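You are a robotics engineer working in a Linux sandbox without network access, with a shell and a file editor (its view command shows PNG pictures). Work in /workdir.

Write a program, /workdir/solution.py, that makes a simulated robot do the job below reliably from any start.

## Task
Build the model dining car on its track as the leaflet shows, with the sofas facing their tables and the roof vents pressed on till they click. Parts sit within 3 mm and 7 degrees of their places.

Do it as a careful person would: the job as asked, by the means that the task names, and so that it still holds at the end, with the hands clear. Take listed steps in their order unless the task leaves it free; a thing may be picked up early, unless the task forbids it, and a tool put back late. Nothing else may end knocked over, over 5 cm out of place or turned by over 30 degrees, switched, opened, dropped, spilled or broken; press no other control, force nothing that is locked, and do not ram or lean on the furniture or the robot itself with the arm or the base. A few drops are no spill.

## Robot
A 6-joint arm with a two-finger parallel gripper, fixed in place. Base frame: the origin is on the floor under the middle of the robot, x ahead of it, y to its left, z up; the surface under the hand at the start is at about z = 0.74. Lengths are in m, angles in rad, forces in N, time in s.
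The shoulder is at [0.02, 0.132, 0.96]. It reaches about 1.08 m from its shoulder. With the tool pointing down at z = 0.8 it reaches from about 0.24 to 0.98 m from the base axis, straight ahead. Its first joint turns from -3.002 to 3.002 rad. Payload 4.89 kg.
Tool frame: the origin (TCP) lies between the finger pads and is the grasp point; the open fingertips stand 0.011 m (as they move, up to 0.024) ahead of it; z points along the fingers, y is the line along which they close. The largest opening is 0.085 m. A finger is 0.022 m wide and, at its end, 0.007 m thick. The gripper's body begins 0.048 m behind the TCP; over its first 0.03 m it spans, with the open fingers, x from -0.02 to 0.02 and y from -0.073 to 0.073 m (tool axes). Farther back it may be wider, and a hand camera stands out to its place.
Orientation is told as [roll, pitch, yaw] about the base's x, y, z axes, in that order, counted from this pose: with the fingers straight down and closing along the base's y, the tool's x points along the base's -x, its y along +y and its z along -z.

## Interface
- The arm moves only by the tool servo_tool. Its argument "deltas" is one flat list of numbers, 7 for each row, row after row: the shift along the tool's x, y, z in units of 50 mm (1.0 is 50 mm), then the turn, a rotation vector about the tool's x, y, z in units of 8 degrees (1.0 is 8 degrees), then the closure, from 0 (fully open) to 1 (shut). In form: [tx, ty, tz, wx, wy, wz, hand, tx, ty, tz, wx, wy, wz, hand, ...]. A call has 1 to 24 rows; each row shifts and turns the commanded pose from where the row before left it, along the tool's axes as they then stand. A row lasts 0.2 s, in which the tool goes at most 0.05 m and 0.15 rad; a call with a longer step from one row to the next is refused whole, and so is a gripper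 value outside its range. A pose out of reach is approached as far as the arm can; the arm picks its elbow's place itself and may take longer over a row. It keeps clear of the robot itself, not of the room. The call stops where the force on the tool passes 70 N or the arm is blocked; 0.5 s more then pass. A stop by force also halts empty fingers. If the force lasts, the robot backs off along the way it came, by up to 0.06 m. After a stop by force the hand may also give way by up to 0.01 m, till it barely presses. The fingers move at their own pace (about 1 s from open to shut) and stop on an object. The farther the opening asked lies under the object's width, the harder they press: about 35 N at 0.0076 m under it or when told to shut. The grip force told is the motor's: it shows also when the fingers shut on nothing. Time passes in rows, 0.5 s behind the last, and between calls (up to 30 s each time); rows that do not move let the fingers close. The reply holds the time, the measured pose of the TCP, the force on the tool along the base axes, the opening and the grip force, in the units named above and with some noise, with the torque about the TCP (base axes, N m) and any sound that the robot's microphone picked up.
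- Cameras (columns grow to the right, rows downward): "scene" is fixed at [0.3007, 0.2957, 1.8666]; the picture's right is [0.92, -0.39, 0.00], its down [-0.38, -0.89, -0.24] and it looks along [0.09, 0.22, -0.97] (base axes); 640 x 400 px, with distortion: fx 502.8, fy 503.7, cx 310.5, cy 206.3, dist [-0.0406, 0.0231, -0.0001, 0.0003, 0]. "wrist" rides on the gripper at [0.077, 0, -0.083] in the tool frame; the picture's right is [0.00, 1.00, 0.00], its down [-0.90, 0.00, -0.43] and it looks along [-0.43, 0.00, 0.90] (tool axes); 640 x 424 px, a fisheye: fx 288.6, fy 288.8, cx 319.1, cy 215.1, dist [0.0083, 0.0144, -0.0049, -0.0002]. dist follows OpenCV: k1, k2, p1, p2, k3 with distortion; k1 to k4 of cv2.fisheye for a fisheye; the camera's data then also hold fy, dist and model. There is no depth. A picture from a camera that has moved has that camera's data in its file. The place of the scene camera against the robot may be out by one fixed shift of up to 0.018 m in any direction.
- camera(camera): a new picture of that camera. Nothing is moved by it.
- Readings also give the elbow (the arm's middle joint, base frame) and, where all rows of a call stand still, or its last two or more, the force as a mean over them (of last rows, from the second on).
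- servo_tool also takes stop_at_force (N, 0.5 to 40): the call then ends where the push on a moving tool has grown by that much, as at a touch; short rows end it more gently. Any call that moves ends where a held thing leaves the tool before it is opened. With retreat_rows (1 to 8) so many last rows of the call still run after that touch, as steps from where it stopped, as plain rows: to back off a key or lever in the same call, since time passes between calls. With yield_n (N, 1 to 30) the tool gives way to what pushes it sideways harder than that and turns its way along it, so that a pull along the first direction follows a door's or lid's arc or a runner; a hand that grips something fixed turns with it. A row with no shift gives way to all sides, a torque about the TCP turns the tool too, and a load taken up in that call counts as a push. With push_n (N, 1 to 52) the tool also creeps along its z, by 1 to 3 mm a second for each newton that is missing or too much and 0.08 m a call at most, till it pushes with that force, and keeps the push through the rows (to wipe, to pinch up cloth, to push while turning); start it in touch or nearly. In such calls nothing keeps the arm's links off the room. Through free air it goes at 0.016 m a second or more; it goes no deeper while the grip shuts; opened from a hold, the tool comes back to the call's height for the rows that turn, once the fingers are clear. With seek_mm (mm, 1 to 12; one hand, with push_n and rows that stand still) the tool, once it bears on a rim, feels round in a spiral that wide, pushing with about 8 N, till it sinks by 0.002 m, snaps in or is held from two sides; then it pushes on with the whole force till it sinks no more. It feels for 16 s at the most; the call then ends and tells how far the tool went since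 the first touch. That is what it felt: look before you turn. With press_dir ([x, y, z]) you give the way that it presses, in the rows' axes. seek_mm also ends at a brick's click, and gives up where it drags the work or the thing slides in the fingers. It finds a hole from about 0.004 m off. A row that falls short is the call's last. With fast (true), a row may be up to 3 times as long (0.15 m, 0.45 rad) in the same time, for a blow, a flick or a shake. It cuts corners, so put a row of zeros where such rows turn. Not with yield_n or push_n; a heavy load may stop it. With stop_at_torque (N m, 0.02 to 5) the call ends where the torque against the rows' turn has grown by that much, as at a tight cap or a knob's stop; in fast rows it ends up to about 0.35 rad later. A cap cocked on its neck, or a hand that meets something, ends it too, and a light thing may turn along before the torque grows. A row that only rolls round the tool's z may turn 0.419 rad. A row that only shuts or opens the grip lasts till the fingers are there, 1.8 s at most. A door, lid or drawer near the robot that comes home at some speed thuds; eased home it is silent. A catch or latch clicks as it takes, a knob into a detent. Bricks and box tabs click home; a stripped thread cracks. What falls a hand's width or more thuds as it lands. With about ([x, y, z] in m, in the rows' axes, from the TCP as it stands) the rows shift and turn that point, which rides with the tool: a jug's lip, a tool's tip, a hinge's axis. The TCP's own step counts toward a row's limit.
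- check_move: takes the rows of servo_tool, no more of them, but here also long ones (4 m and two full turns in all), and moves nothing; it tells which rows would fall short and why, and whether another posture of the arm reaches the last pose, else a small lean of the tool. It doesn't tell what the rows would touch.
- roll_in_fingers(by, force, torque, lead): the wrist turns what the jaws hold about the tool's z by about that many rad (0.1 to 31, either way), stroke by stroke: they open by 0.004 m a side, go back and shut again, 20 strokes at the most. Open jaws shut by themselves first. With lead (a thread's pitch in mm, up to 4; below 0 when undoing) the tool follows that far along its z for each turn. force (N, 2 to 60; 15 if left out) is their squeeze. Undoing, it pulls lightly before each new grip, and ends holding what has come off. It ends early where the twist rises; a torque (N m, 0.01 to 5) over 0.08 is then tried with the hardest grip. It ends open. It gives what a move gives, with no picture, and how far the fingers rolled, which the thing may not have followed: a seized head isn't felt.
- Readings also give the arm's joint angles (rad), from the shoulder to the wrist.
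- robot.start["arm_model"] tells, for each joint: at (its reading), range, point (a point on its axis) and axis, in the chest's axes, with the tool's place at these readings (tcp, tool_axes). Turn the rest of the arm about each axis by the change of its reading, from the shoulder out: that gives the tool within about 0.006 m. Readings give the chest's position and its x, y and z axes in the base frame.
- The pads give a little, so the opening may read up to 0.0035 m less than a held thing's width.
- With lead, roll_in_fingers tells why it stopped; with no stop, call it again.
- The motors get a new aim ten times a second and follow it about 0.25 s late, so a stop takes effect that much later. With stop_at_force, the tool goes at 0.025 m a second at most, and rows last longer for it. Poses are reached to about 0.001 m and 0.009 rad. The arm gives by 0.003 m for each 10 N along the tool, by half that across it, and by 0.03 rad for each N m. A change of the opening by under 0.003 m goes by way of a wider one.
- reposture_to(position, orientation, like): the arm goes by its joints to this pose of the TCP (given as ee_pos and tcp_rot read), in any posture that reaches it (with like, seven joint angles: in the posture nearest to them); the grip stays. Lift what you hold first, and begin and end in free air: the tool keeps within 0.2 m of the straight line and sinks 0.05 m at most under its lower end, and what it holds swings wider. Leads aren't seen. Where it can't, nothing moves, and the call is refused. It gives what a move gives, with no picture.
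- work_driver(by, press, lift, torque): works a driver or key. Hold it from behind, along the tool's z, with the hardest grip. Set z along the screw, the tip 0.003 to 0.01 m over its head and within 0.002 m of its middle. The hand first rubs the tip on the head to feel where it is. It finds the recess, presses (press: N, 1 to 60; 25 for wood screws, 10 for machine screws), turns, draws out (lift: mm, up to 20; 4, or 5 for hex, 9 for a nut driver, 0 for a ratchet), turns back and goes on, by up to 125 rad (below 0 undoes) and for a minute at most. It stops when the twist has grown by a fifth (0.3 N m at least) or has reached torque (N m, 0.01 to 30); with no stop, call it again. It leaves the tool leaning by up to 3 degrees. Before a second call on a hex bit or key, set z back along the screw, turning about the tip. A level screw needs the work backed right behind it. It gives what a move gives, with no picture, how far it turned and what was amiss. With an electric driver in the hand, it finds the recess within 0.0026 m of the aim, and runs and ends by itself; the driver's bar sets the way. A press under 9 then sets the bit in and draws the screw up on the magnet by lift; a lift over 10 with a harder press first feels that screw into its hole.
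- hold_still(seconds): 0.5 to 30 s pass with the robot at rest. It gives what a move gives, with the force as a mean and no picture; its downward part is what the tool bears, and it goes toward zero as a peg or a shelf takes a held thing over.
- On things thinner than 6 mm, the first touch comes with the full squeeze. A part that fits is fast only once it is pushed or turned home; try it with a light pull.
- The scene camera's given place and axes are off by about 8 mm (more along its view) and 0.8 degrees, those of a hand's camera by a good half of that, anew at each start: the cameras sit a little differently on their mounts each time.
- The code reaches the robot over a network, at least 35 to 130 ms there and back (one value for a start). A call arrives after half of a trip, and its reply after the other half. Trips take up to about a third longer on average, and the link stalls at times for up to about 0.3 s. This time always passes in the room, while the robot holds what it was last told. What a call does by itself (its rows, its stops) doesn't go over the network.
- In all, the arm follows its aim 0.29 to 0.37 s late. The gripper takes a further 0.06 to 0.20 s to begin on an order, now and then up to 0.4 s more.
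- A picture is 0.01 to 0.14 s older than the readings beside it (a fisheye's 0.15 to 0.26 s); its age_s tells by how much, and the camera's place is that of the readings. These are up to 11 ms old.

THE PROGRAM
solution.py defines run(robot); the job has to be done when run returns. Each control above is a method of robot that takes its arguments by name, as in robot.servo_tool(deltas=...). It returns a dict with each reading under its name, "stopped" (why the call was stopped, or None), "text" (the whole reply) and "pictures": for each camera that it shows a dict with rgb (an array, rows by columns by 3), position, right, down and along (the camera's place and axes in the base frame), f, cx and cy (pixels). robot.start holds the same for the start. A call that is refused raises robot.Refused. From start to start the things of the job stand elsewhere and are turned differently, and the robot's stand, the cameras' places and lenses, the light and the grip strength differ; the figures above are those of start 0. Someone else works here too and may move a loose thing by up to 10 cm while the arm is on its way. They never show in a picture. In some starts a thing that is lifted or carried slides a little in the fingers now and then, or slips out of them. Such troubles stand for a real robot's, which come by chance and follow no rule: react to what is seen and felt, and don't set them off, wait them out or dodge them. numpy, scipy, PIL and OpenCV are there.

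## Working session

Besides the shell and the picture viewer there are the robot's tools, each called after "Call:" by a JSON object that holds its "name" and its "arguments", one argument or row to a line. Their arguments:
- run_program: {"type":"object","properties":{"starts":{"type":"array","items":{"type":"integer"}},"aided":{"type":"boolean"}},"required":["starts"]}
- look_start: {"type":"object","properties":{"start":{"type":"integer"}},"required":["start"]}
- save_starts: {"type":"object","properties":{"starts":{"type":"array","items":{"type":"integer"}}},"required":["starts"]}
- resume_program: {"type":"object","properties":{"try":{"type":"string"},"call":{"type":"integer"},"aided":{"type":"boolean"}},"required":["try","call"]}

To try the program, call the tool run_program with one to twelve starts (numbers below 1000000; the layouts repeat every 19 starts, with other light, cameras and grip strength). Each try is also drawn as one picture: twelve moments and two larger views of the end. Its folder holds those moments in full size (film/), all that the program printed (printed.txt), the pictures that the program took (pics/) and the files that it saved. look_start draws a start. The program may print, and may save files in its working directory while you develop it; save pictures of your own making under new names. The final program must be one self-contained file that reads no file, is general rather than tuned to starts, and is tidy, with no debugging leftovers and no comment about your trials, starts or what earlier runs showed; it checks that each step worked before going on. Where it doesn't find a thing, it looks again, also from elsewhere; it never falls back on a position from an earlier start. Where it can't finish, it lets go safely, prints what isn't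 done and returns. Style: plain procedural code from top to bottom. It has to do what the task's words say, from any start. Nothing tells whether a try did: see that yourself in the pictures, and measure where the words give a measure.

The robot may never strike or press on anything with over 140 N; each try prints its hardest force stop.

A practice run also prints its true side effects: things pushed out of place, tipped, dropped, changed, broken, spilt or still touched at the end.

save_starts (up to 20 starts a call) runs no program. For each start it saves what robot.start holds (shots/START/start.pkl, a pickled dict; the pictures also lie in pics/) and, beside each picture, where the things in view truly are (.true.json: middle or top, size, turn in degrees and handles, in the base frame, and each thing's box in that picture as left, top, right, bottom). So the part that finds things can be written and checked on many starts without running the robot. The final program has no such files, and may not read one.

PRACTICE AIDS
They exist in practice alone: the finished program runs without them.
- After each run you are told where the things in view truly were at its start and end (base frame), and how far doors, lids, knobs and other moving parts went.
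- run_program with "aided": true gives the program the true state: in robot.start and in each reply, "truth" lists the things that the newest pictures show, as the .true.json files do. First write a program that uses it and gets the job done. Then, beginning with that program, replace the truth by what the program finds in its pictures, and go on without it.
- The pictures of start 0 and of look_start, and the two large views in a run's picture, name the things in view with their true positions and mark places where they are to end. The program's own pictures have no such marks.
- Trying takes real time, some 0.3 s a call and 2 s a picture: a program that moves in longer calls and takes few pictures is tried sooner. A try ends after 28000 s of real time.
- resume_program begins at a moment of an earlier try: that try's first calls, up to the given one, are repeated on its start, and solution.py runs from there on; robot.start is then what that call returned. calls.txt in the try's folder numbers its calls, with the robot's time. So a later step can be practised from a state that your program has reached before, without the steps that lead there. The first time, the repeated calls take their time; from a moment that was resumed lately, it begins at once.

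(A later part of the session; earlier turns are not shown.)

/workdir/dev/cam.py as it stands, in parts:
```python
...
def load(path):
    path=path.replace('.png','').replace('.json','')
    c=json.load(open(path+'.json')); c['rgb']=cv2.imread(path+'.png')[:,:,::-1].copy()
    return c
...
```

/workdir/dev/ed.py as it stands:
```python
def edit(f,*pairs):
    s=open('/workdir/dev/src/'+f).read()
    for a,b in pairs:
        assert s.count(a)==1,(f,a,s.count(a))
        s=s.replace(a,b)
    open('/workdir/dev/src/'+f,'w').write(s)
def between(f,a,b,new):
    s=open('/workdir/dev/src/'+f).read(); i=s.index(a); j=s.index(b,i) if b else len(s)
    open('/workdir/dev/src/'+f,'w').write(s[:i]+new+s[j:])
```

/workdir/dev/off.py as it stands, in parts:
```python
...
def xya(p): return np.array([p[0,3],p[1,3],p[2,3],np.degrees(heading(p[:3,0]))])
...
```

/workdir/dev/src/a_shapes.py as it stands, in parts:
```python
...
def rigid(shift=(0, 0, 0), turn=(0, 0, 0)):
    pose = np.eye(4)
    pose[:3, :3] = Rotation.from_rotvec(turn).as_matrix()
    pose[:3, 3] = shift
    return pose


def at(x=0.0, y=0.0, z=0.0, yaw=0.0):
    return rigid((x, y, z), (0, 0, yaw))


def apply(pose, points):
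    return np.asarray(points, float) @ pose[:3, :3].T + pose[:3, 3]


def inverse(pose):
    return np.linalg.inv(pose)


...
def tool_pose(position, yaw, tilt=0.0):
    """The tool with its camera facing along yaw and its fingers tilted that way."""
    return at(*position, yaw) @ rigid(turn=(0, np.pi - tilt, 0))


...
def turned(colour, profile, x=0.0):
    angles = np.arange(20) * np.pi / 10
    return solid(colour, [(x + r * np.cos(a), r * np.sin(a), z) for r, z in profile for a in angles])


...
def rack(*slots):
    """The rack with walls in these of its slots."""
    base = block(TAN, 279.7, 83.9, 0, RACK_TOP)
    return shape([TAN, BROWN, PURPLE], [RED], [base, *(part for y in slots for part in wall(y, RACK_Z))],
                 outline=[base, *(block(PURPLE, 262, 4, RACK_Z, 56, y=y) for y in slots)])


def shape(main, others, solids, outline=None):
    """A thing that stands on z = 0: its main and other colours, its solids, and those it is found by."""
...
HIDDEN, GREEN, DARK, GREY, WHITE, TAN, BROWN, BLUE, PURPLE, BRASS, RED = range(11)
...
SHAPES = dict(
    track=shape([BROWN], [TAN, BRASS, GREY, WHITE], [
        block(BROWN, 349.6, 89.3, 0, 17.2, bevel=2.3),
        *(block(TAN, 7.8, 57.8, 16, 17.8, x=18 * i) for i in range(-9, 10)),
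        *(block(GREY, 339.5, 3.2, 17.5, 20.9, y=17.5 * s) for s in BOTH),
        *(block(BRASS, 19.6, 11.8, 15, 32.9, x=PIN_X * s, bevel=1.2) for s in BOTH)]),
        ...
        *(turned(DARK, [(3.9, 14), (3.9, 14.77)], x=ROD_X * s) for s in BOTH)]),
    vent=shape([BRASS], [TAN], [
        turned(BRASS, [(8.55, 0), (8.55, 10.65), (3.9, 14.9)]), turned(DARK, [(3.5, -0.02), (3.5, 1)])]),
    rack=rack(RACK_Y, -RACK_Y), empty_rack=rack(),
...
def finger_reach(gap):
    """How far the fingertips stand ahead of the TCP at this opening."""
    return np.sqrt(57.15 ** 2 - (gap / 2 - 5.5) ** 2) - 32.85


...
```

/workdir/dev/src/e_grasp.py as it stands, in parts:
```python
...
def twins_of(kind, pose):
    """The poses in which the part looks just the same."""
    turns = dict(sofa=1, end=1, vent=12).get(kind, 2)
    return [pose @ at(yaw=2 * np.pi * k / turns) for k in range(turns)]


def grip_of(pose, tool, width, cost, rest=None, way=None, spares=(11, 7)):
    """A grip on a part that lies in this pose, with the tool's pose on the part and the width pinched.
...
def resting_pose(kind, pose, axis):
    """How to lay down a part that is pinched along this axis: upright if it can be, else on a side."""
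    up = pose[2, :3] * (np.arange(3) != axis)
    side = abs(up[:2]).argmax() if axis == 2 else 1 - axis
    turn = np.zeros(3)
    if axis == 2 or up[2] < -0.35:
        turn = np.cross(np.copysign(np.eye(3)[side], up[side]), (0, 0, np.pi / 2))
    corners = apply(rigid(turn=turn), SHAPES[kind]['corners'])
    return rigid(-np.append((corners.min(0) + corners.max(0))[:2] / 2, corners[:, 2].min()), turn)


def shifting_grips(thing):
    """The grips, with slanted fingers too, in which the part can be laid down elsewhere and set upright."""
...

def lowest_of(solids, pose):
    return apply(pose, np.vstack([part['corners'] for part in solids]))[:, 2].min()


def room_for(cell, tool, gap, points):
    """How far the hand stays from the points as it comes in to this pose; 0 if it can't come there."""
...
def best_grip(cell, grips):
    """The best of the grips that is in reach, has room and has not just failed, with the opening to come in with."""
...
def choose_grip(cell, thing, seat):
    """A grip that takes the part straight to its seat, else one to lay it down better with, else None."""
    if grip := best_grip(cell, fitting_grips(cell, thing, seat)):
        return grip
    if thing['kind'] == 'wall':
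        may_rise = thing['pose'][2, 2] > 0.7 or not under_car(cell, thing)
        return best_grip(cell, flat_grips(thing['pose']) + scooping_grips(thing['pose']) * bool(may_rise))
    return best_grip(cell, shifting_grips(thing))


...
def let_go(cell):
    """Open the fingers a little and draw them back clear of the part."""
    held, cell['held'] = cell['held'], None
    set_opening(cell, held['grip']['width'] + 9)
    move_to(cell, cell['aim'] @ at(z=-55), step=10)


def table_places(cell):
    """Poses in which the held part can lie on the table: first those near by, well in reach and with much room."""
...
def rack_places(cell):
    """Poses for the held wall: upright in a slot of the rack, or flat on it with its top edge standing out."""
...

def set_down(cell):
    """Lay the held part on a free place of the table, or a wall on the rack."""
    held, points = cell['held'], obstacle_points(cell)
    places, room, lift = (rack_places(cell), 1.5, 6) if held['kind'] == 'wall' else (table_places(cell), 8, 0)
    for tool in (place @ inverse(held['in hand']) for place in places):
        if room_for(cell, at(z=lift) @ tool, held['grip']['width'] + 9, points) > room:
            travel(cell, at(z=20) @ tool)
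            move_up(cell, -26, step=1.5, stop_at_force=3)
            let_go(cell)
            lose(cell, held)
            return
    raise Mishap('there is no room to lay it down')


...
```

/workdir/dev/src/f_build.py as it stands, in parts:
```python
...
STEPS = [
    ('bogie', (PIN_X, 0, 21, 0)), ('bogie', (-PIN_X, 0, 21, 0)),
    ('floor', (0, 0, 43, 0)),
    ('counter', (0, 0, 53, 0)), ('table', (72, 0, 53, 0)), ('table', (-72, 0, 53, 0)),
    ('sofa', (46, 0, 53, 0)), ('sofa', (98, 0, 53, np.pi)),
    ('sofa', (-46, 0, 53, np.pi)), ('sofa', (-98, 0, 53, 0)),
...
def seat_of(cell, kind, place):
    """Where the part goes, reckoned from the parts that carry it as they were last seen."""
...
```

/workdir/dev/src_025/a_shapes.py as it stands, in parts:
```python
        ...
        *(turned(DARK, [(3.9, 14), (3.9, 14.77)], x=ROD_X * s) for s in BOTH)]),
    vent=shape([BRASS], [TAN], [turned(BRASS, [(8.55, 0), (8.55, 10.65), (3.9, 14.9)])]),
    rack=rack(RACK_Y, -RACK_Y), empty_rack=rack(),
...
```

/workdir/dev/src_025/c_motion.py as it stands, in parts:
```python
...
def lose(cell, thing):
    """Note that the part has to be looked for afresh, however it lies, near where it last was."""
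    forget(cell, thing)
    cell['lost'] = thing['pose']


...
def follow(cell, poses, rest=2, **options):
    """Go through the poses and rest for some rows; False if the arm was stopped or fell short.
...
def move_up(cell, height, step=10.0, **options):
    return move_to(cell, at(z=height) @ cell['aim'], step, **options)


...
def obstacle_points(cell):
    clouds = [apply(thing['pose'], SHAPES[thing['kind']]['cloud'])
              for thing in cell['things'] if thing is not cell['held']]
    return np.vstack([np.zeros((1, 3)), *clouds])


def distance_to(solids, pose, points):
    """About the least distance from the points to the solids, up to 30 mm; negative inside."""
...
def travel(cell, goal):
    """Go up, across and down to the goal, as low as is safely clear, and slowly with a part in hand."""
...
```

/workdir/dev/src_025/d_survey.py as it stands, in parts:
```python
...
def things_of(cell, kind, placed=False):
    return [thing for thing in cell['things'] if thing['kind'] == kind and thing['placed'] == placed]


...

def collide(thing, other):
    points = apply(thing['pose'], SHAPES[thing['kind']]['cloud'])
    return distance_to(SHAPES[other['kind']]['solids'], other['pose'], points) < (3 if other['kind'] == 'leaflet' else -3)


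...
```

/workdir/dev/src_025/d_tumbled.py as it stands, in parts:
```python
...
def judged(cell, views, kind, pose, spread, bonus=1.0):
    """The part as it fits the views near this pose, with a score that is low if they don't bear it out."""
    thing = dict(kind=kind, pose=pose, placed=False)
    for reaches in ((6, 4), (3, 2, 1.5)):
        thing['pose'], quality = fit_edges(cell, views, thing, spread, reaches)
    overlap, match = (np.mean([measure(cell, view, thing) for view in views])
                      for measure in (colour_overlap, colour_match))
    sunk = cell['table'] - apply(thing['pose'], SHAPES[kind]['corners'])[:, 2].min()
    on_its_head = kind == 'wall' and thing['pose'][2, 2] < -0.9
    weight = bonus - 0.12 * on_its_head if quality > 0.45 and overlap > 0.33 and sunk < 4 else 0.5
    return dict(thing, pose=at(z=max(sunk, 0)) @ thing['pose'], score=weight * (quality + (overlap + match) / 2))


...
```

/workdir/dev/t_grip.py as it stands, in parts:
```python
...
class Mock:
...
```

View /tmp/a.png

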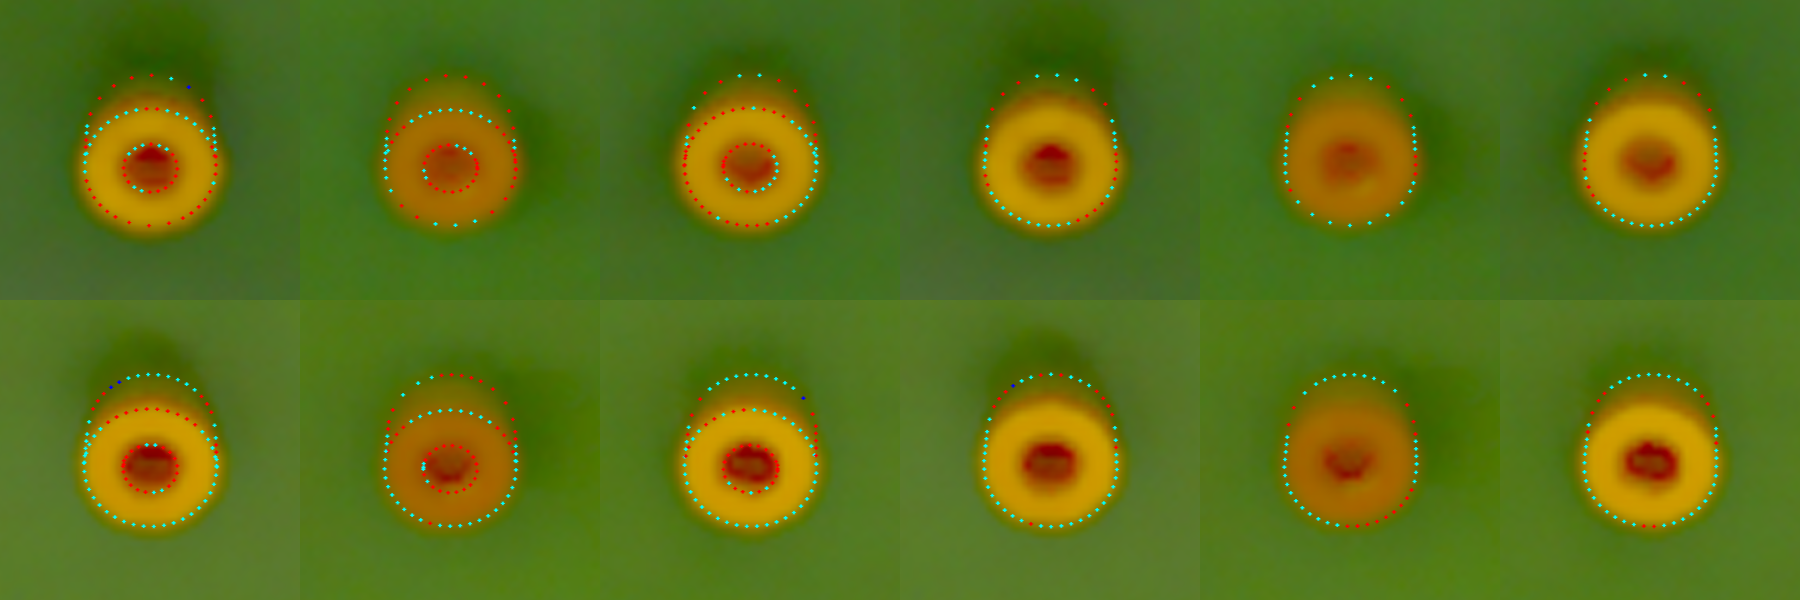

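```bash
cd /workdir; export OMP_NUM_THREADS=1; python - <<'E'
exec(open('/workdir/dev/ed.py').read())
edit('a_shapes.py',
 ("vent=shape([BRASS], [TAN], [\n        turned(BRASS, [(8.55, 0), (8.55, 10.65), (3.9, 14.9)]), turned(DARK, [(3.5, -0.02), (3.5, 1)])]),",
  "vent=shape([BRASS], [TAN], [turned(BRASS, [(8.55, 0), (8.55, 10.65), (3.9, 14.9)])]),"))
edit('d_survey.py',
 ("""def collide(thing, other):
    points = apply(thing['pose'], SHAPES[thing['kind']]['cloud'])
    return distance_to(SHAPES[other['kind']]['solids'], other['pose'], points) < (3 if other['kind'] == 'leaflet' else -3)
""","""def gap_between(thing, other):
    points = apply(thing['pose'], SHAPES[thing['kind']]['cloud'])
    return distance_to(SHAPES[other['kind']]['solids'], other['pose'], points)


def collide(thing, other):
    return gap_between(thing, other) < (3 if other['kind'] == 'leaflet' else -3)
"""))
edit('d_tumbled.py',
 ("""    weight = bonus - 0.12 * on_its_head if quality""","""    floats = sunk < -3.2 and all(gap_between(thing, other) > 3.2 for other in cell['things'])
    weight = bonus - 0.12 * on_its_head - 0.15 * floats if quality"""))
E
timeout 570 python dev/t_loc.py kind=vent '019*' '02[0-5]*'
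```

```text
ok  20_4 vent    p090 1.92  tilt   0/  0 d [-0.4  0.3 -0.9] next 1.37 old 8/1.69 10s
BAD 25_39 vent    p105 1.96  tilt 180/  0 d [ 65.  477.5 118.1] next 1.54 old 180/1.96 7s
BAD 25_39 vent    p110 1.53  tilt  78/  0 d [ 58.3 478.1 115.7] next 1.34 old 79/1.60 11s
ok  25_40 vent    p162 1.58  tilt   0/  0 d [ 0.4  0.2 -1.1] next 1.23 old 0/1.63 8s
ok  25_40 vent    p167 1.95  tilt   0/  0 d [-0.1  0.3 -1.1] next 1.45 old 0/1.95 9s
ok  25_41 vent    p118 1.77  tilt   0/  0 d [ 0.4  0.5 -1.5] next 1.41 old 0/1.88 12s
ok  25_43 vent    p123 1.89  tilt 180/180 d [-0.4  0.9 -0.5] next 1.61 old 2/1.80 11s
ok  25_43 vent    p136 1.75  tilt 180/180 d [-0.5  1.1 -0.5] next 1.50 old 1/1.76 13s
ok  25_43 vent    p253 1.91  tilt 180/179 d [-0.6  1.   0.5] next 1.63 old 1/1.87 10s
BAD 25_45 vent    p153 1.82  tilt   0/  0 d [-142.9   92.3  118. ] next 1.37 old 0/1.85 10s
ok  25_46 vent    p116 1.84  tilt   0/  0 d [-0.4  0.1 -0.8] next 1.40 old 0/1.81 9s
ok  25_46 vent    p146 1.83  tilt   0/  0 d [-0.5  0.1 -0.8] next 1.45 old 0/1.84 11s
BAD 25_47 vent    p116 1.82  tilt   0/  0 d [-208.3  349.7  118.3] next 1.39 old 0/1.84 11s
```

```bash
cd /workdir; export OMP_NUM_THREADS=1; python - <<'E'
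exec(open('/workdir/dev/ed.py').read())
edit('e_grasp.py',
 ('''    """How to lay down a part that is pinched along this axis: upright if it can be, else on a side."""''',
  '''    """How to lay down a part that is pinched along this axis: upright if it can be, else on a side or its back."""'''),
 ("""    if axis == 2 or up[2] < -0.35:
""","""    if kind == 'roof' and up[2] < 0:
        turn = np.array([np.pi, 0, 0])
    elif axis == 2 or up[2] < -0.35:
"""),
 ('''def lowest_of(solids''','''def turning_grips(roof_pose):
    """The slanted grips near the ends of a roof that lies on its back, in which it can be turned over."""
    tool = rigid((0, 0, 14.75), (np.pi, 0, 0)) @ tool_pose((95, 0, 12.5), 0, -1.05) @ at(z=-finger_reach(58))
    return [dict(grip_of(pose, tool, 58, -20, np.eye(4)), turning=True)
            for pose in twins_of('roof', roof_pose) if pose[2, 2] < -0.9]


def lowest_of(solids'''),
 ("""    return best_grip(cell, shifting_grips(thing))
""","""    return best_grip(cell, shifting_grips(thing) + turning_grips(thing['pose']) * (thing['kind'] == 'roof'))
"""),
 ('''def set_down(cell):
    """Lay the held part on a free place of the table, or a wall on the rack."""
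    held, points = cell['held'], obstacle_points(cell)
    places, room, lift = (rack_places(cell), 1.5, 6) if held['kind'] == 'wall' else (table_places(cell), 8, 0)
    for tool in (place @ inverse(held['in hand']) for place in places):
        if room_for(cell, at(z=lift) @ tool, held['grip']['width'] + 9, points) > room:
            travel(cell, at(z=20) @ tool)
            move_up(cell, -26, step=1.5, stop_at_force=3)
            let_go(cell)
            lose(cell, held)
            return
''','''def way_down(held, place):
    """The tool's poses that lay the held part in this place.

    A roof that is being turned over is stood on its far end, and swivels between the pads as the hand sinks.
    """
    if not held['grip'].get('turning'):
        return [place @ inverse(held['in hand'])]
    return [place @ tool_pose((255 * np.cos(a) - 160 + 25 * a, 0, 235 * np.sin(a) + 4), np.pi, 0.3 + 0.56 * a)
            @ at(z=-finger_reach(58)) for a in np.linspace(1.15, 0, 46)]


def set_down(cell):
    """Lay the held part on a free place of the table, or a wall on the rack."""
    held, points = cell['held'], obstacle_points(cell)
    places, room, lift = (rack_places(cell), 1.5, 6) if held['kind'] == 'wall' else (table_places(cell), 8, 0)
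    for place in places:
        way = way_down(held, place)
        if held['kind'] == 'roof' and place[2, 2] < 0 and not best_grip(cell, turning_grips(place)):
            continue
        if all(room_for(cell, at(z=lift) @ tool, held['grip']['width'] + 9, points) > room for tool in way[::9]):
            travel(cell, at(z=20) @ way[0])
            follow(cell, [at(z=20) @ tool for tool in way], rest=0, stop_at_force=15)
            move_up(cell, -26, step=1.5, stop_at_force=3)
            let_go(cell)
            lose(cell, held)
            cell['lost'] = place
            return
'''))
E
for r in runs/024_*; do echo $r $(sed -n '1,/step 14/p' $r/log.txt | grep -c "MISHAP\|SLID") $(grep -c "step 14" $r/log.txt); done
cat > /tmp/m2.py <<'E'
exec(open('/workdir/dev/t_grip.py').read().split("if __name__")[0].split("\nfor ")[0])
rng=np.random.default_rng(0)
for run in sorted(glob.glob('/workdir/runs/025*/s14.pkl')):
  for k in range(2):
    cell=pickle.load(open(run,'rb'))['cell']; cell['failed grips']=[]; cell['tries']=0
    w=things_of(cell,'roof')[0]; w['pose']=w['pose']@at(yaw=rng.normal()*.1*k)@rigid((0,0,14.75),(np.pi,0,0)); t0=time.time(); out=[]
    for _ in range(3):
        g=choose_grip(cell,w,seat_of(cell,'roof',STEPS[14][1]))
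        if not g: out.append('no grip'); break
        cell['held']=w; cell['tool']=cell['aim']=g['pose']@g['way'][-1]; cell['robot']=Mock(cell); w.update({'in hand':inverse(g['tool']),'grip':g,'gap':g['width'],'pose':g['pose']}); cell['gap']=g['width']; cell['closure']=1.
        try: set_down(cell)
        except Mishap as e: out.append(str(e)); break
        w['pose']=cell['lost']; cell['things'].append(w); out.append((g.get('turning'),xya(inverse(cell['track']['pose'])@w['pose']).round()))
        if g.get('turning'): break
    print(run[14:25],out,'%.0fs'%(time.time()-t0))
    break
E
python /tmp/m2.py
```

```text
runs/024_start19 4 0
runs/024_start20 10 0
runs/024_start21 6 1
runs/024_start22 16 0
runs/024_start24 8 0
runs/024_start28 7 0
runs/024_start29 2 0
runs/024_start32 2 1
runs/024_start33 3 0
runs/024_start35 1 0
runs/024_start36 14 0
runs/024_start37 5 0
025_start39 [(True, array([ 40., 140.,   0., 180.]))] 2s
025_start40 [(True, array([ 20., 160.,   0., 180.]))] 1s
025_start41 [(True, array([  60., -140.,    0.,    0.]))] 1s
025_start42 [(None, array([ 60., 140.,  15., 180.])), (True, array([ 60., 140.,   0.,  -0.]))] 2s
025_start43 [(True, array([ 60., 120.,  -0.,  -0.]))] 1s
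025_start44 [(True, array([ 40., 140.,   0.,  -0.]))] 2s
025_start45 [(True, array([100., 140.,   0.,   0.]))] 1s
025_start46 [(True, array([ 20., 120.,   0.,  -0.]))] 2s
025_start47 [(True, array([  60.,  120.,    0., -180.]))] 1s
025_start48 [(True, array([-40., 120.,   0.,  -0.]))] 1s
025_start57 [(True, array([ 20., 120.,   0., 180.]))] 1s
```

```bash
cd /workdir; ls; ls dev dev/src; wc -l dev/src/*; cat dev/make.sh; cat dev/brief.sh
```

```text
__pycache__
dev
pics
runs
shots
solution.py
start0
dev:
P1.pkl
P2.pkl
P3.pkl
brief.sh
bund.py
cam.py
ed.py
g1.py
g2.py
g3.py
g4.py
g5.py
lay.pkl
lay.py
leafmos.py
make.sh
off.py
src
src_024
src_025
src_v1
t10.py
t11.py
t3.py
t4.py
t5.py
t6.py
t7.py
t8.py
t9.py
t_grip.py
t_grip2.py
t_l2.py
t_loc.py
t_ref.py
t_wall.py
t_wall2.py
things0.pkl
v1.py
v2.py
x1.py
xlib.py

dev/src:
a_shapes.py
b_vision.py
c_motion.py
d_survey.py
d_tumbled.py
e_grasp.py
f_build.py
y_main.py
z_debug.py
  207 dev/src/a_shapes.py
  250 dev/src/b_vision.py
  206 dev/src/c_motion.py
  211 dev/src/d_survey.py
  174 dev/src/d_tumbled.py
  382 dev/src/e_grasp.py
  189 dev/src/f_build.py
   53 dev/src/y_main.py
  135 dev/src/z_debug.py
 1807 total
#!/bin/bash
# make.sh | make.sh final | make.sh resume RUN FILE ; DROPS="lambda r: [..]" for test drops
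cd /workdir/dev/src
if [ "$1" = final ]; then cat [a-y]*.py > /workdir/solution.py; else cat [a-z]*.py > /workdir/solution.py; fi
if [ "$1" = resume ]; then python - "$2" "$3" <<'P'
import sys,pickle,zlib,base64
d=pickle.load(open(f'/workdir/runs/{sys.argv[1]}/{sys.argv[2]}.pkl','rb')); d.pop('shot',0); d.pop('truth',0); d.setdefault('n',100)
open('/workdir/solution.py','a').write('RESUME = %r\n'%base64.b64encode(zlib.compress(pickle.dumps(d))))
print('resume at call',d['calls'])
P
fi
if [ -n "$DROPS" ]; then echo "DROPS = $DROPS" >> /workdir/solution.py; fi
python -m py_compile /workdir/solution.py && wc -l /workdir/solution.py
#!/bin/bash
# brief.sh RUN FROMSTEP [n]: the log without the fine print
sed -n "/step $2 /,\$p" /workdir/runs/$1/log.txt | grep -v "^\[[0-9 s]*\]     \|^    \|\] car p\|\] p[0-9]* .*s$\|force on the tool changed" | sed 's/np.float64//; s/array//g; s/; the commanded.*//' | cut -c1-190 | head -${3:-40}
```

```bash
cd /workdir/dev/src; cat a_shapes.py c_motion.py
```

```text
"""Build the model dining car on its track, part by part, as the leaflet shows.

Lengths are in millimetres and poses are 4 x 4 matrices in the base frame. The dict
`cell` holds the robot, its last reading and the things found on the table. Parts are
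found by colour and outline in the hand camera's pictures, then measured by fitting the
edges of their shapes.
"""
from functools import lru_cache
from itertools import product

import cv2
import numpy as np
from scipy.spatial import ConvexHull, cKDTree
from scipy.spatial.transform import Rotation


# ---------------------------------------------------------------- poses

def rigid(shift=(0, 0, 0), turn=(0, 0, 0)):
    pose = np.eye(4)
    pose[:3, :3] = Rotation.from_rotvec(turn).as_matrix()
    pose[:3, 3] = shift
    return pose


def at(x=0.0, y=0.0, z=0.0, yaw=0.0):
    return rigid((x, y, z), (0, 0, yaw))


def apply(pose, points):
    return np.asarray(points, float) @ pose[:3, :3].T + pose[:3, 3]


def inverse(pose):
    return np.linalg.inv(pose)


def turn_of(pose):
    return Rotation.from_matrix(pose[:3, :3]).as_rotvec()


def heading(vector):
    return np.arctan2(vector[1], vector[0])


def wrap(angle):
    return (angle + np.pi) % (2 * np.pi) - np.pi


def tool_pose(position, yaw, tilt=0.0):
    """The tool with its camera facing along yaw and its fingers tilted that way."""
    return at(*position, yaw) @ rigid(turn=(0, np.pi - tilt, 0))


def yaw_and_tilt(tool):
    return heading(tool[:3, 1]) - np.pi / 2, np.arctan2(-tool[2, 0], -tool[2, 2])


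# ---------------------------------------------------------------- shapes

def solid(colour, corners):
    """A convex solid: its corners, faces and edges with the normals on both sides."""
    corners = np.array(corners, float)
    hull = ConvexHull(corners)
    normals = hull.equations[:, :3]
    edges = np.array([(face[k - 1], face[k - 2], i, j)
                      for i, face in enumerate(hull.simplices)
                      for k, j in enumerate(hull.neighbors[i])
                      if j > i and normals[i] @ normals[j] < 0.9999])
    return dict(colour=colour, corners=corners, triangles=corners[hull.simplices],
                planes=np.unique(hull.equations.round(6), axis=0),
                ends=corners[edges[:, :2]], normals=normals[edges[:, 2:]])


def block(colour, length, width, bottom, top, x=0.0, y=0.0, bevel=0.0):
    half = np.array([length, width, top - bottom]) / 2
    signs = np.array([(i, j, k) for i in (-1, 1) for j in (-1, 1) for k in (-1, 1)])
    corners = np.vstack([signs * (half - bevel * (1 - axis)) for axis in np.eye(3)])
    return solid(colour, np.unique(corners, axis=0) + (x, y, (top + bottom) / 2))


def turned(colour, profile, x=0.0):
    angles = np.arange(20) * np.pi / 10
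    return solid(colour, [(x + r * np.cos(a), r * np.sin(a), z) for r, z in profile for a in angles])


def sheet(height):
    """The leaflet up to this height; it leans back by 30 degrees."""
    return solid(WHITE, [(210 * s, y + 0.577 * z, z) for s in BOTH for y in (0, 4) for z in (0, height)])


def surface_points(solids, spacing):
    points = []
    for a, b, c in np.vstack([part['triangles'] for part in solids]):
        n = int(max(np.linalg.norm(b - a), np.linalg.norm(c - a)) / spacing * 1.5) + 1
        u, v = np.mgrid[:n + 1, :n + 1].reshape(2, -1, 1) / n
        points.append((a + u * (b - a) + v * (c - a))[(u + v)[:, 0] < 1.001])
    points = np.vstack(points)
    return points[np.unique((points // spacing), axis=0, return_index=True)[1]]


def wall(y=0.0, z=0.0):
    """A window wall: its two rails, its end panels and the pillars between its windows."""
    pieces = [(261.6, 42.5, 49.6, 0), (261.6, 0, 20, 0),
              *((length, 0, 49.6, x * s) for length, x in ((25.6, 118), (21, 28.5)) for s in BOTH)]
    return [block(PURPLE, length, 4.15, z + bottom, z + top, x, y, 0.55) for length, bottom, top, x in pieces]


def rack(*slots):
    """The rack with walls in these of its slots."""
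    base = block(TAN, 279.7, 83.9, 0, RACK_TOP)
    return shape([TAN, BROWN, PURPLE], [RED], [base, *(part for y in slots for part in wall(y, RACK_Z))],
                 outline=[base, *(block(PURPLE, 262, 4, RACK_Z, 56, y=y) for y in slots)])


def shape(main, others, solids, outline=None):
    """A thing that stands on z = 0: its main and other colours, its solids, and those it is found by."""
    corners = np.vstack([part['corners'] for part in solids])
    radius = np.hypot(corners[:, 0], corners[:, 1]).max()
    return dict(main=main, colours=main + others, solids=solids, outline=outline or solids,
                corners=corners, radius=radius, height=corners[:, 2].max(),
                cloud=np.vstack([corners, surface_points(solids, 3 + radius / 50)]))


HIDDEN, GREEN, DARK, GREY, WHITE, TAN, BROWN, BLUE, PURPLE, BRASS, RED = range(11)
BOTH = (1, -1)
PIN_X, ROD_X, SLOT_X, SLOT_Y = 112, 137.5, 5.7, 23.55
RACK_Y, RACK_Z, RACK_TOP = 25, 6, 19.4

SHAPES = dict(
    track=shape([BROWN], [TAN, BRASS, GREY, WHITE], [
        block(BROWN, 349.6, 89.3, 0, 17.2, bevel=2.3),
        *(block(TAN, 7.8, 57.8, 16, 17.8, x=18 * i) for i in range(-9, 10)),
        *(block(GREY, 339.5, 3.2, 17.5, 20.9, y=17.5 * s) for s in BOTH),
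        *(block(BRASS, 19.6, 11.8, 15, 32.9, x=PIN_X * s, bevel=1.2) for s in BOTH)]),
    bogie=shape([DARK], [GREY, BRASS], [
        block(DARK, 65.7, 45.8, 19.7, 21.8),
        block(DARK, 65.5, 28.6, 4.4, 21),
        *(block(DARK, 59.5, 2, 8.1, 21, y=21.5 * s) for s in BOTH),
        turned(BRASS, [(3.9, 21), (3.9, 28.5), (2.3, 30.2)])]),
    floor=shape([TAN], [BROWN, BRASS], [
        block(TAN, 299.6, 57.7, 0, 9.8),
        *(block(BROWN, 4.8, 17.7, 8, 14.9, x=x, bevel=1) for x in (-98, -72, -46, 0, 46, 72, 98)),
        *(block(BROWN, 5.8, 33.7, 8, 15.1, x=ROD_X * s, bevel=1) for s in BOTH),
        *(block(DARK, 9.4, 9.4, 9, 9.82, x=PIN_X * s) for s in BOTH),
        *(turned(BRASS, [(2.9, 9), (2.9, 81.2), (1.7, 83)], x=ROD_X * s) for s in BOTH)]),
    counter=shape([RED], [BRASS, BROWN], [
        block(RED, 21.6, 35.7, 0, 23.9, bevel=0.55), block(DARK, 5.8, 18.8, -0.02, 1),
        turned(BRASS, [(5.9, 23), (5.9, 34.9), (2.5, 38.5)])]),
    table=shape([WHITE], [GREY], [
        block(WHITE, 23.7, 35.7, 19.3, 21.3, bevel=0.7),
        block(WHITE, 11.7, 33.6, 0, 20), block(DARK, 5.8, 18.8, -0.02, 1)]),
    sofa=shape([BLUE], [], [
        block(BLUE, 17.9, 35.8, 0, 13.1, bevel=0.7), block(DARK, 5.8, 18.8, -0.02, 1),
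        block(BLUE, 5.5, 35.4, 10, 28.8, x=-5.95, bevel=1)]),
    end=shape([PURPLE], [DARK, GREY], [
        block(PURPLE, 18.1, 57.8, 0, 49.9, x=-3.35),
        block(PURPLE, 24.8, 41.9, 0, 49.9),
        *(block(PURPLE, 24.8, 2.8, 0, 49.9, y=27.5 * s) for s in BOTH),
        block(DARK, 7, 7, 49, 49.92), block(DARK, 7, 35, -0.02, 1),
        block(DARK, 5, 24.4, 2.4, 44, x=-14)]),
    wall=shape([PURPLE], [], wall()),
    roof=shape([WHITE], [], [
        solid(WHITE, [(152.9 * i, y * j, z) for i in BOTH for j in BOTH
                      for y, z in ((28.75, 0), (28.75, 8.1), (22.5, 12.4), (10.5, 14.75))]),
        *(turned(DARK, [(3.9, 14), (3.9, 14.77)], x=ROD_X * s) for s in BOTH)]),
    vent=shape([BRASS], [TAN], [turned(BRASS, [(8.55, 0), (8.55, 10.65), (3.9, 14.9)])]),
    rack=rack(RACK_Y, -RACK_Y), empty_rack=rack(),
    leaflet=shape([WHITE], [GREY, TAN, BROWN, PURPLE, RED, BLUE], [sheet(257), block(WHITE, 420, 150, 0, 4, y=75)],
                  outline=[sheet(110)]),
)


def finger_reach(gap):
    """How far the fingertips stand ahead of the TCP at this opening."""
    return np.sqrt(57.15 ** 2 - (gap / 2 - 5.5) ** 2) - 32.85


@lru_cache
def hand_solids(gap):
    """Fingers, links, body, camera and wrist in the tool frame."""
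    inner, tip = gap / 2, finger_reach(gap)
    pad = [(11, inner, tip), (11, inner + 7.5, tip), (11, inner, tip - 38), (11, inner + 10, tip - 38)]
    knuckle = [(9, inner + 12, tip - 10), (14, inner + 1, tip - 38), (14, inner + 31, tip - 46),
               (14, inner + 31, tip - 56), (14, inner + 1, tip - 56)]
    links = [(20, inner + 2, tip - 39), (20, inner + 14, tip - 39), (14, inner + 31, tip - 50),
             (14, 64 + inner / 6, -60), (14, 64 + inner / 6, -90), (20, 5, -90), (20, 5, -70)]
    return [*(solid(DARK, [(x * i, y * s, z) for x, y, z in outline for i in BOTH])
              for outline in (pad, knuckle, links) for s in BOTH),
            block(DARK, 76, 90, -150, -63), block(DARK, 60, 50, -125, -74, x=68),
            block(DARK, 100, 100, -300, -80)]


def cast(solids, eye, rays):
    """For each ray, the first hit as a multiple of its length, with the colour and normal there."""
    depth, colour, normal = np.full(len(rays), np.inf), np.full(len(rays), HIDDEN), np.zeros_like(rays)
    for part in solids:
        planes = part['planes']
        slope = rays @ planes[:, :3].T
        crossing = -(planes[:, :3] @ eye + planes[:, 3]) / np.where(slope == 0, 1e-12, slope)
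        entering = np.where(slope < 0, crossing, -np.inf)
        enter, leave = entering.max(1), np.where(slope < 0, np.inf, crossing).min(1)
        hit = (enter > 0) & (enter < leave) & (enter < depth)
        depth[hit], colour[hit], normal[hit] = enter[hit], part['colour'], planes[entering[hit].argmax(1), :3]
    return depth, colour, normal


# ---------------------------------------------------------------- the arm's reach

ARM_AXIS, SHOULDER_HEIGHT, FULL_STRETCH = np.array([60.0, 0.0]), 960, 811


def wrist_joints(tool):
    """Where the wrist's three joints are, from the hand back, for this pose of the tool."""
    last = apply(tool, (0, 0, -242))
    outward = last[:2] - ARM_AXIS
    swing = heading(outward) - np.arcsin(min(134 / np.linalg.norm(outward), 1))
    aside = np.array([-np.sin(swing), np.cos(swing), 0])
    link = np.cross(aside, tool[:3, 2])
    middle = last + 100 * link / np.linalg.norm(link)
    return np.array([last, middle, middle - 134 * aside])


def stretch(tool):
    return np.linalg.norm(wrist_joints(tool)[2] - (*ARM_AXIS, SHOULDER_HEIGHT))


def last_joint(tool):
    last, middle, _ = wrist_joints(tool)
    return -heading((middle - last) @ tool[:3, :3])


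def neutral_yaw(position):
    """The yaw at which the last joint stands about in the middle of its range."""
    return heading(position) - 0.2


def reachable(cell, tool):
    """Whether the arm gets there with its wrist well over the things on the table."""
    joints = wrist_joints(tool)
    return (165 < stretch(tool) < FULL_STRETCH and abs(last_joint(tool)) < 2.85
            and joints[:, 2].min() > cell['table'] + 125 and np.hypot(*joints[0, :2]) > 290)


# ---------------------------------------------------------------- moving

class Mishap(Exception):
    """A step went wrong, and may be tried again."""


class Unfinished(Exception):
    """The job can't go on."""


def forget(cell, thing):
    cell['things'] = [other for other in cell['things'] if other is not thing]


def lose(cell, thing):
    """Note that the part has to be looked for afresh, however it lies, near where it last was."""
    forget(cell, thing)
    cell['lost'] = thing['pose']


def note_reading(cell, reply):
    tool = at(*np.array(reply['ee_pos']) * 1000 + cell['reading offset'])
    tool[:3, :3] = Rotation.from_euler('xyz', reply['tcp_rot']).as_matrix() @ np.diag([-1, 1, -1])
    cell.update(tool=tool, aim=tool, gap=reply['finger_gap'] * 1000, moment=np.array(reply['moment']),
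                force=np.array(reply.get('mean force') or reply['wrist_force']))
    cell['sounds'] += str(reply.get('heard', ''))
    if held := cell['held']:
        held['pose'] = tool @ held['in hand']
        if cell['gap'] < 0.4 * held['gap']:
            cell['held'] = None
            lose(cell, held)
            raise Mishap('it slipped out of the fingers')


def line(start, goal, step=40.0):
    """Poses from start to goal, turning the way that the last joint allows."""
    yaws = []
    for pose in (start, goal):
        about = neutral_yaw(pose[:3, 3]) - last_joint(pose)
        yaws.append(about + wrap(yaw_and_tilt(pose)[0] - about))
    spin, shift = yaws[1] - yaws[0], goal[:3, 3] - start[:3, 3]
    rest = turn_of(inverse(at(yaw=spin) @ start) @ goal)
    turn = abs(spin) + np.linalg.norm(rest)
    count = int(max(np.linalg.norm(shift) / step, turn / np.clip(step / 240, 0.04, 0.12))) + 1
    return [at(*start[:3, 3] + share * shift, share * spin) @ rigid(turn=turn_of(start)) @ rigid(turn=share * rest)
            for share in np.arange(1, count + 1) / count]


def follow(cell, poses, rest=2, **options):
    """Go through the poses and rest for some rows; False if the arm was stopped or fell short.

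    The joints move in coarse steps, so the tool ends up to a millimetre beside its aim.
    That much is mostly let be: chasing it would only make the tool jump about.
    """
    poses = poses + poses[-1:] * rest
    for first in range(0, len(poses), 24):
        leg = poses[first:first + 24]
        steps = [inverse(before) @ after for before, after in zip([cell['aim'], *leg], leg)]
        rows = [[*step[:3, 3] / 50, *turn_of(step) / np.radians(8), cell['closure']] for step in steps]
        reply = cell['robot'].servo_tool(deltas=np.ravel(rows).tolist(), **options)
        note_reading(cell, reply)
        if 'left the tool' in str(reply['stopped']):
            note_reading(cell, cell['robot'].hold_still(seconds=1.5))
        lag = inverse(cell['tool']) @ leg[-1]
        if reply['stopped'] or np.linalg.norm(lag[:3, 3]) > 9 or np.linalg.norm(turn_of(lag)) > 0.028:
            return False
        cell['aim'] = cell['tool'] @ rigid(0.75 * lag[:3, 3].clip(-0.8, 0.8), 0.75 * turn_of(lag).clip(-0.005, 0.005))
    return True


def move_to(cell, goal, step=40.0, **options):
    return follow(cell, line(cell['aim'], goal, step), **options)


def move_up(cell, height, step=10.0, **options):
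    return move_to(cell, at(z=height) @ cell['aim'], step, **options)


def offset(pose, goal, span):
    """How far points up to span along the x axis are from their places: level and in height."""
    points = [(span * s, 0, 0) for s in BOTH]
    gaps = apply(pose, points) - apply(goal, points)
    return np.hypot(gaps[:, 0], gaps[:, 1]).max(), abs(gaps[:, 2]).max()


def settle(cell, goal, tolerance, span=30, tries=4):
    """Correct the tool's pose till it is at the goal."""
    for _ in range(tries):
        level, height = offset(cell['tool'], goal, span)
        if level < tolerance and height < tolerance + span / 150:
            break
        move_to(cell, goal, step=5)


def set_opening(cell, gap):
    cell['closure'] = float(np.clip(1 - gap / 85.3, 0, 1))
    follow(cell, [cell['aim']], rest=0)


def obstacle_points(cell):
    clouds = [apply(thing['pose'], SHAPES[thing['kind']]['cloud'])
              for thing in cell['things'] if thing is not cell['held']]
    return np.vstack([np.zeros((1, 3)), *clouds])


def distance_to(solids, pose, points):
    """About the least distance from the points to the solids, up to 30 mm; negative inside."""
    local, least = apply(inverse(pose), points[np.hypot(*(points[:, :2] - pose[:2, 3]).T) < 300]), 30.0
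    for part in solids:
        close = ((local > part['corners'].min(0) - 30) & (local < part['corners'].max(0) + 30)).all(1)
        if close.any():
            least = min(least, (local[close] @ part['planes'][:, :3].T + part['planes'][:, 3]).max(1).min())
    return least


def map_squares(points):
    return tuple(np.clip(points[:, :2] / 5 + 300, 0, 599).astype(int).T)


def safe_heights(cell):
    """For each 5 mm square of the table, the height above which the hand and its load may pass."""
    points = obstacle_points(cell)
    heights = np.full((600, 600), cell['table'] + 45, np.float32)
    np.maximum.at(heights, map_squares(points), points[:, 2])
    return cv2.dilate(heights, cv2.getStructuringElement(cv2.MORPH_ELLIPSE, (7, 7))) + 13


def travel(cell, goal):
    """Go up, across and down to the goal, as low as is safely clear, and slowly with a part in hand."""
    held, heights = cell['held'], safe_heights(cell)
    step, body = (20 if held else 32), surface_points(hand_solids(cell['gap']), 12)
    if held:
        body = np.vstack([body, apply(held['in hand'], SHAPES[held['kind']]['cloud'])])
    across = np.array([cell['aim'], *line(cell['aim'], goal, step)])
    for _ in range(3):
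        for pose in across:
            pose[:2, 3] *= 1 - max(stretch(pose) - FULL_STRETCH, 0) / np.hypot(*pose[:2, 3])
            points = apply(pose, body)
            pose[2, 3] += max((heights[map_squares(points)] - points[:, 2]).max(), 0)
        z = across[:, 2, 3]
        across[:, 2, 3] = np.minimum(np.maximum.accumulate(z), np.maximum.accumulate(z[::-1])[::-1])
    corners = [cell['aim'], *across, goal]
    way = [pose for start, end in zip(corners, corners[1:]) for pose in line(start, end, 1.45 * step)]
    if not follow(cell, way):
        raise Mishap('the arm did not get to where it had to go')
    settle(cell, goal, 1.5, tries=2)


def photograph(cell):
    return prepare_picture(cell, cell['robot'].camera(camera='wrist')['pictures']['wrist'])


def look_from(cell, views):
    """Take a picture, with the hand open, from the first of the views that is free and in reach."""
    hand, points = hand_solids(85), obstacle_points(cell)
    for view in views:
        if reachable(cell, view) and distance_to(hand, view, points) > 12:
            travel(cell, view)
            if cell['closure'] > 0.01:
                set_opening(cell, 85)
            return photograph(cell)
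    return None


def views_of(point, distance, yaws, tilts=(0.0, 0.35, 0.65)):
    return [tool_pose(point, yaw, tilt) @ at(z=-distance - back)
            for back in (0, 50, 120) for tilt in tilts for yaw in yaws]
```

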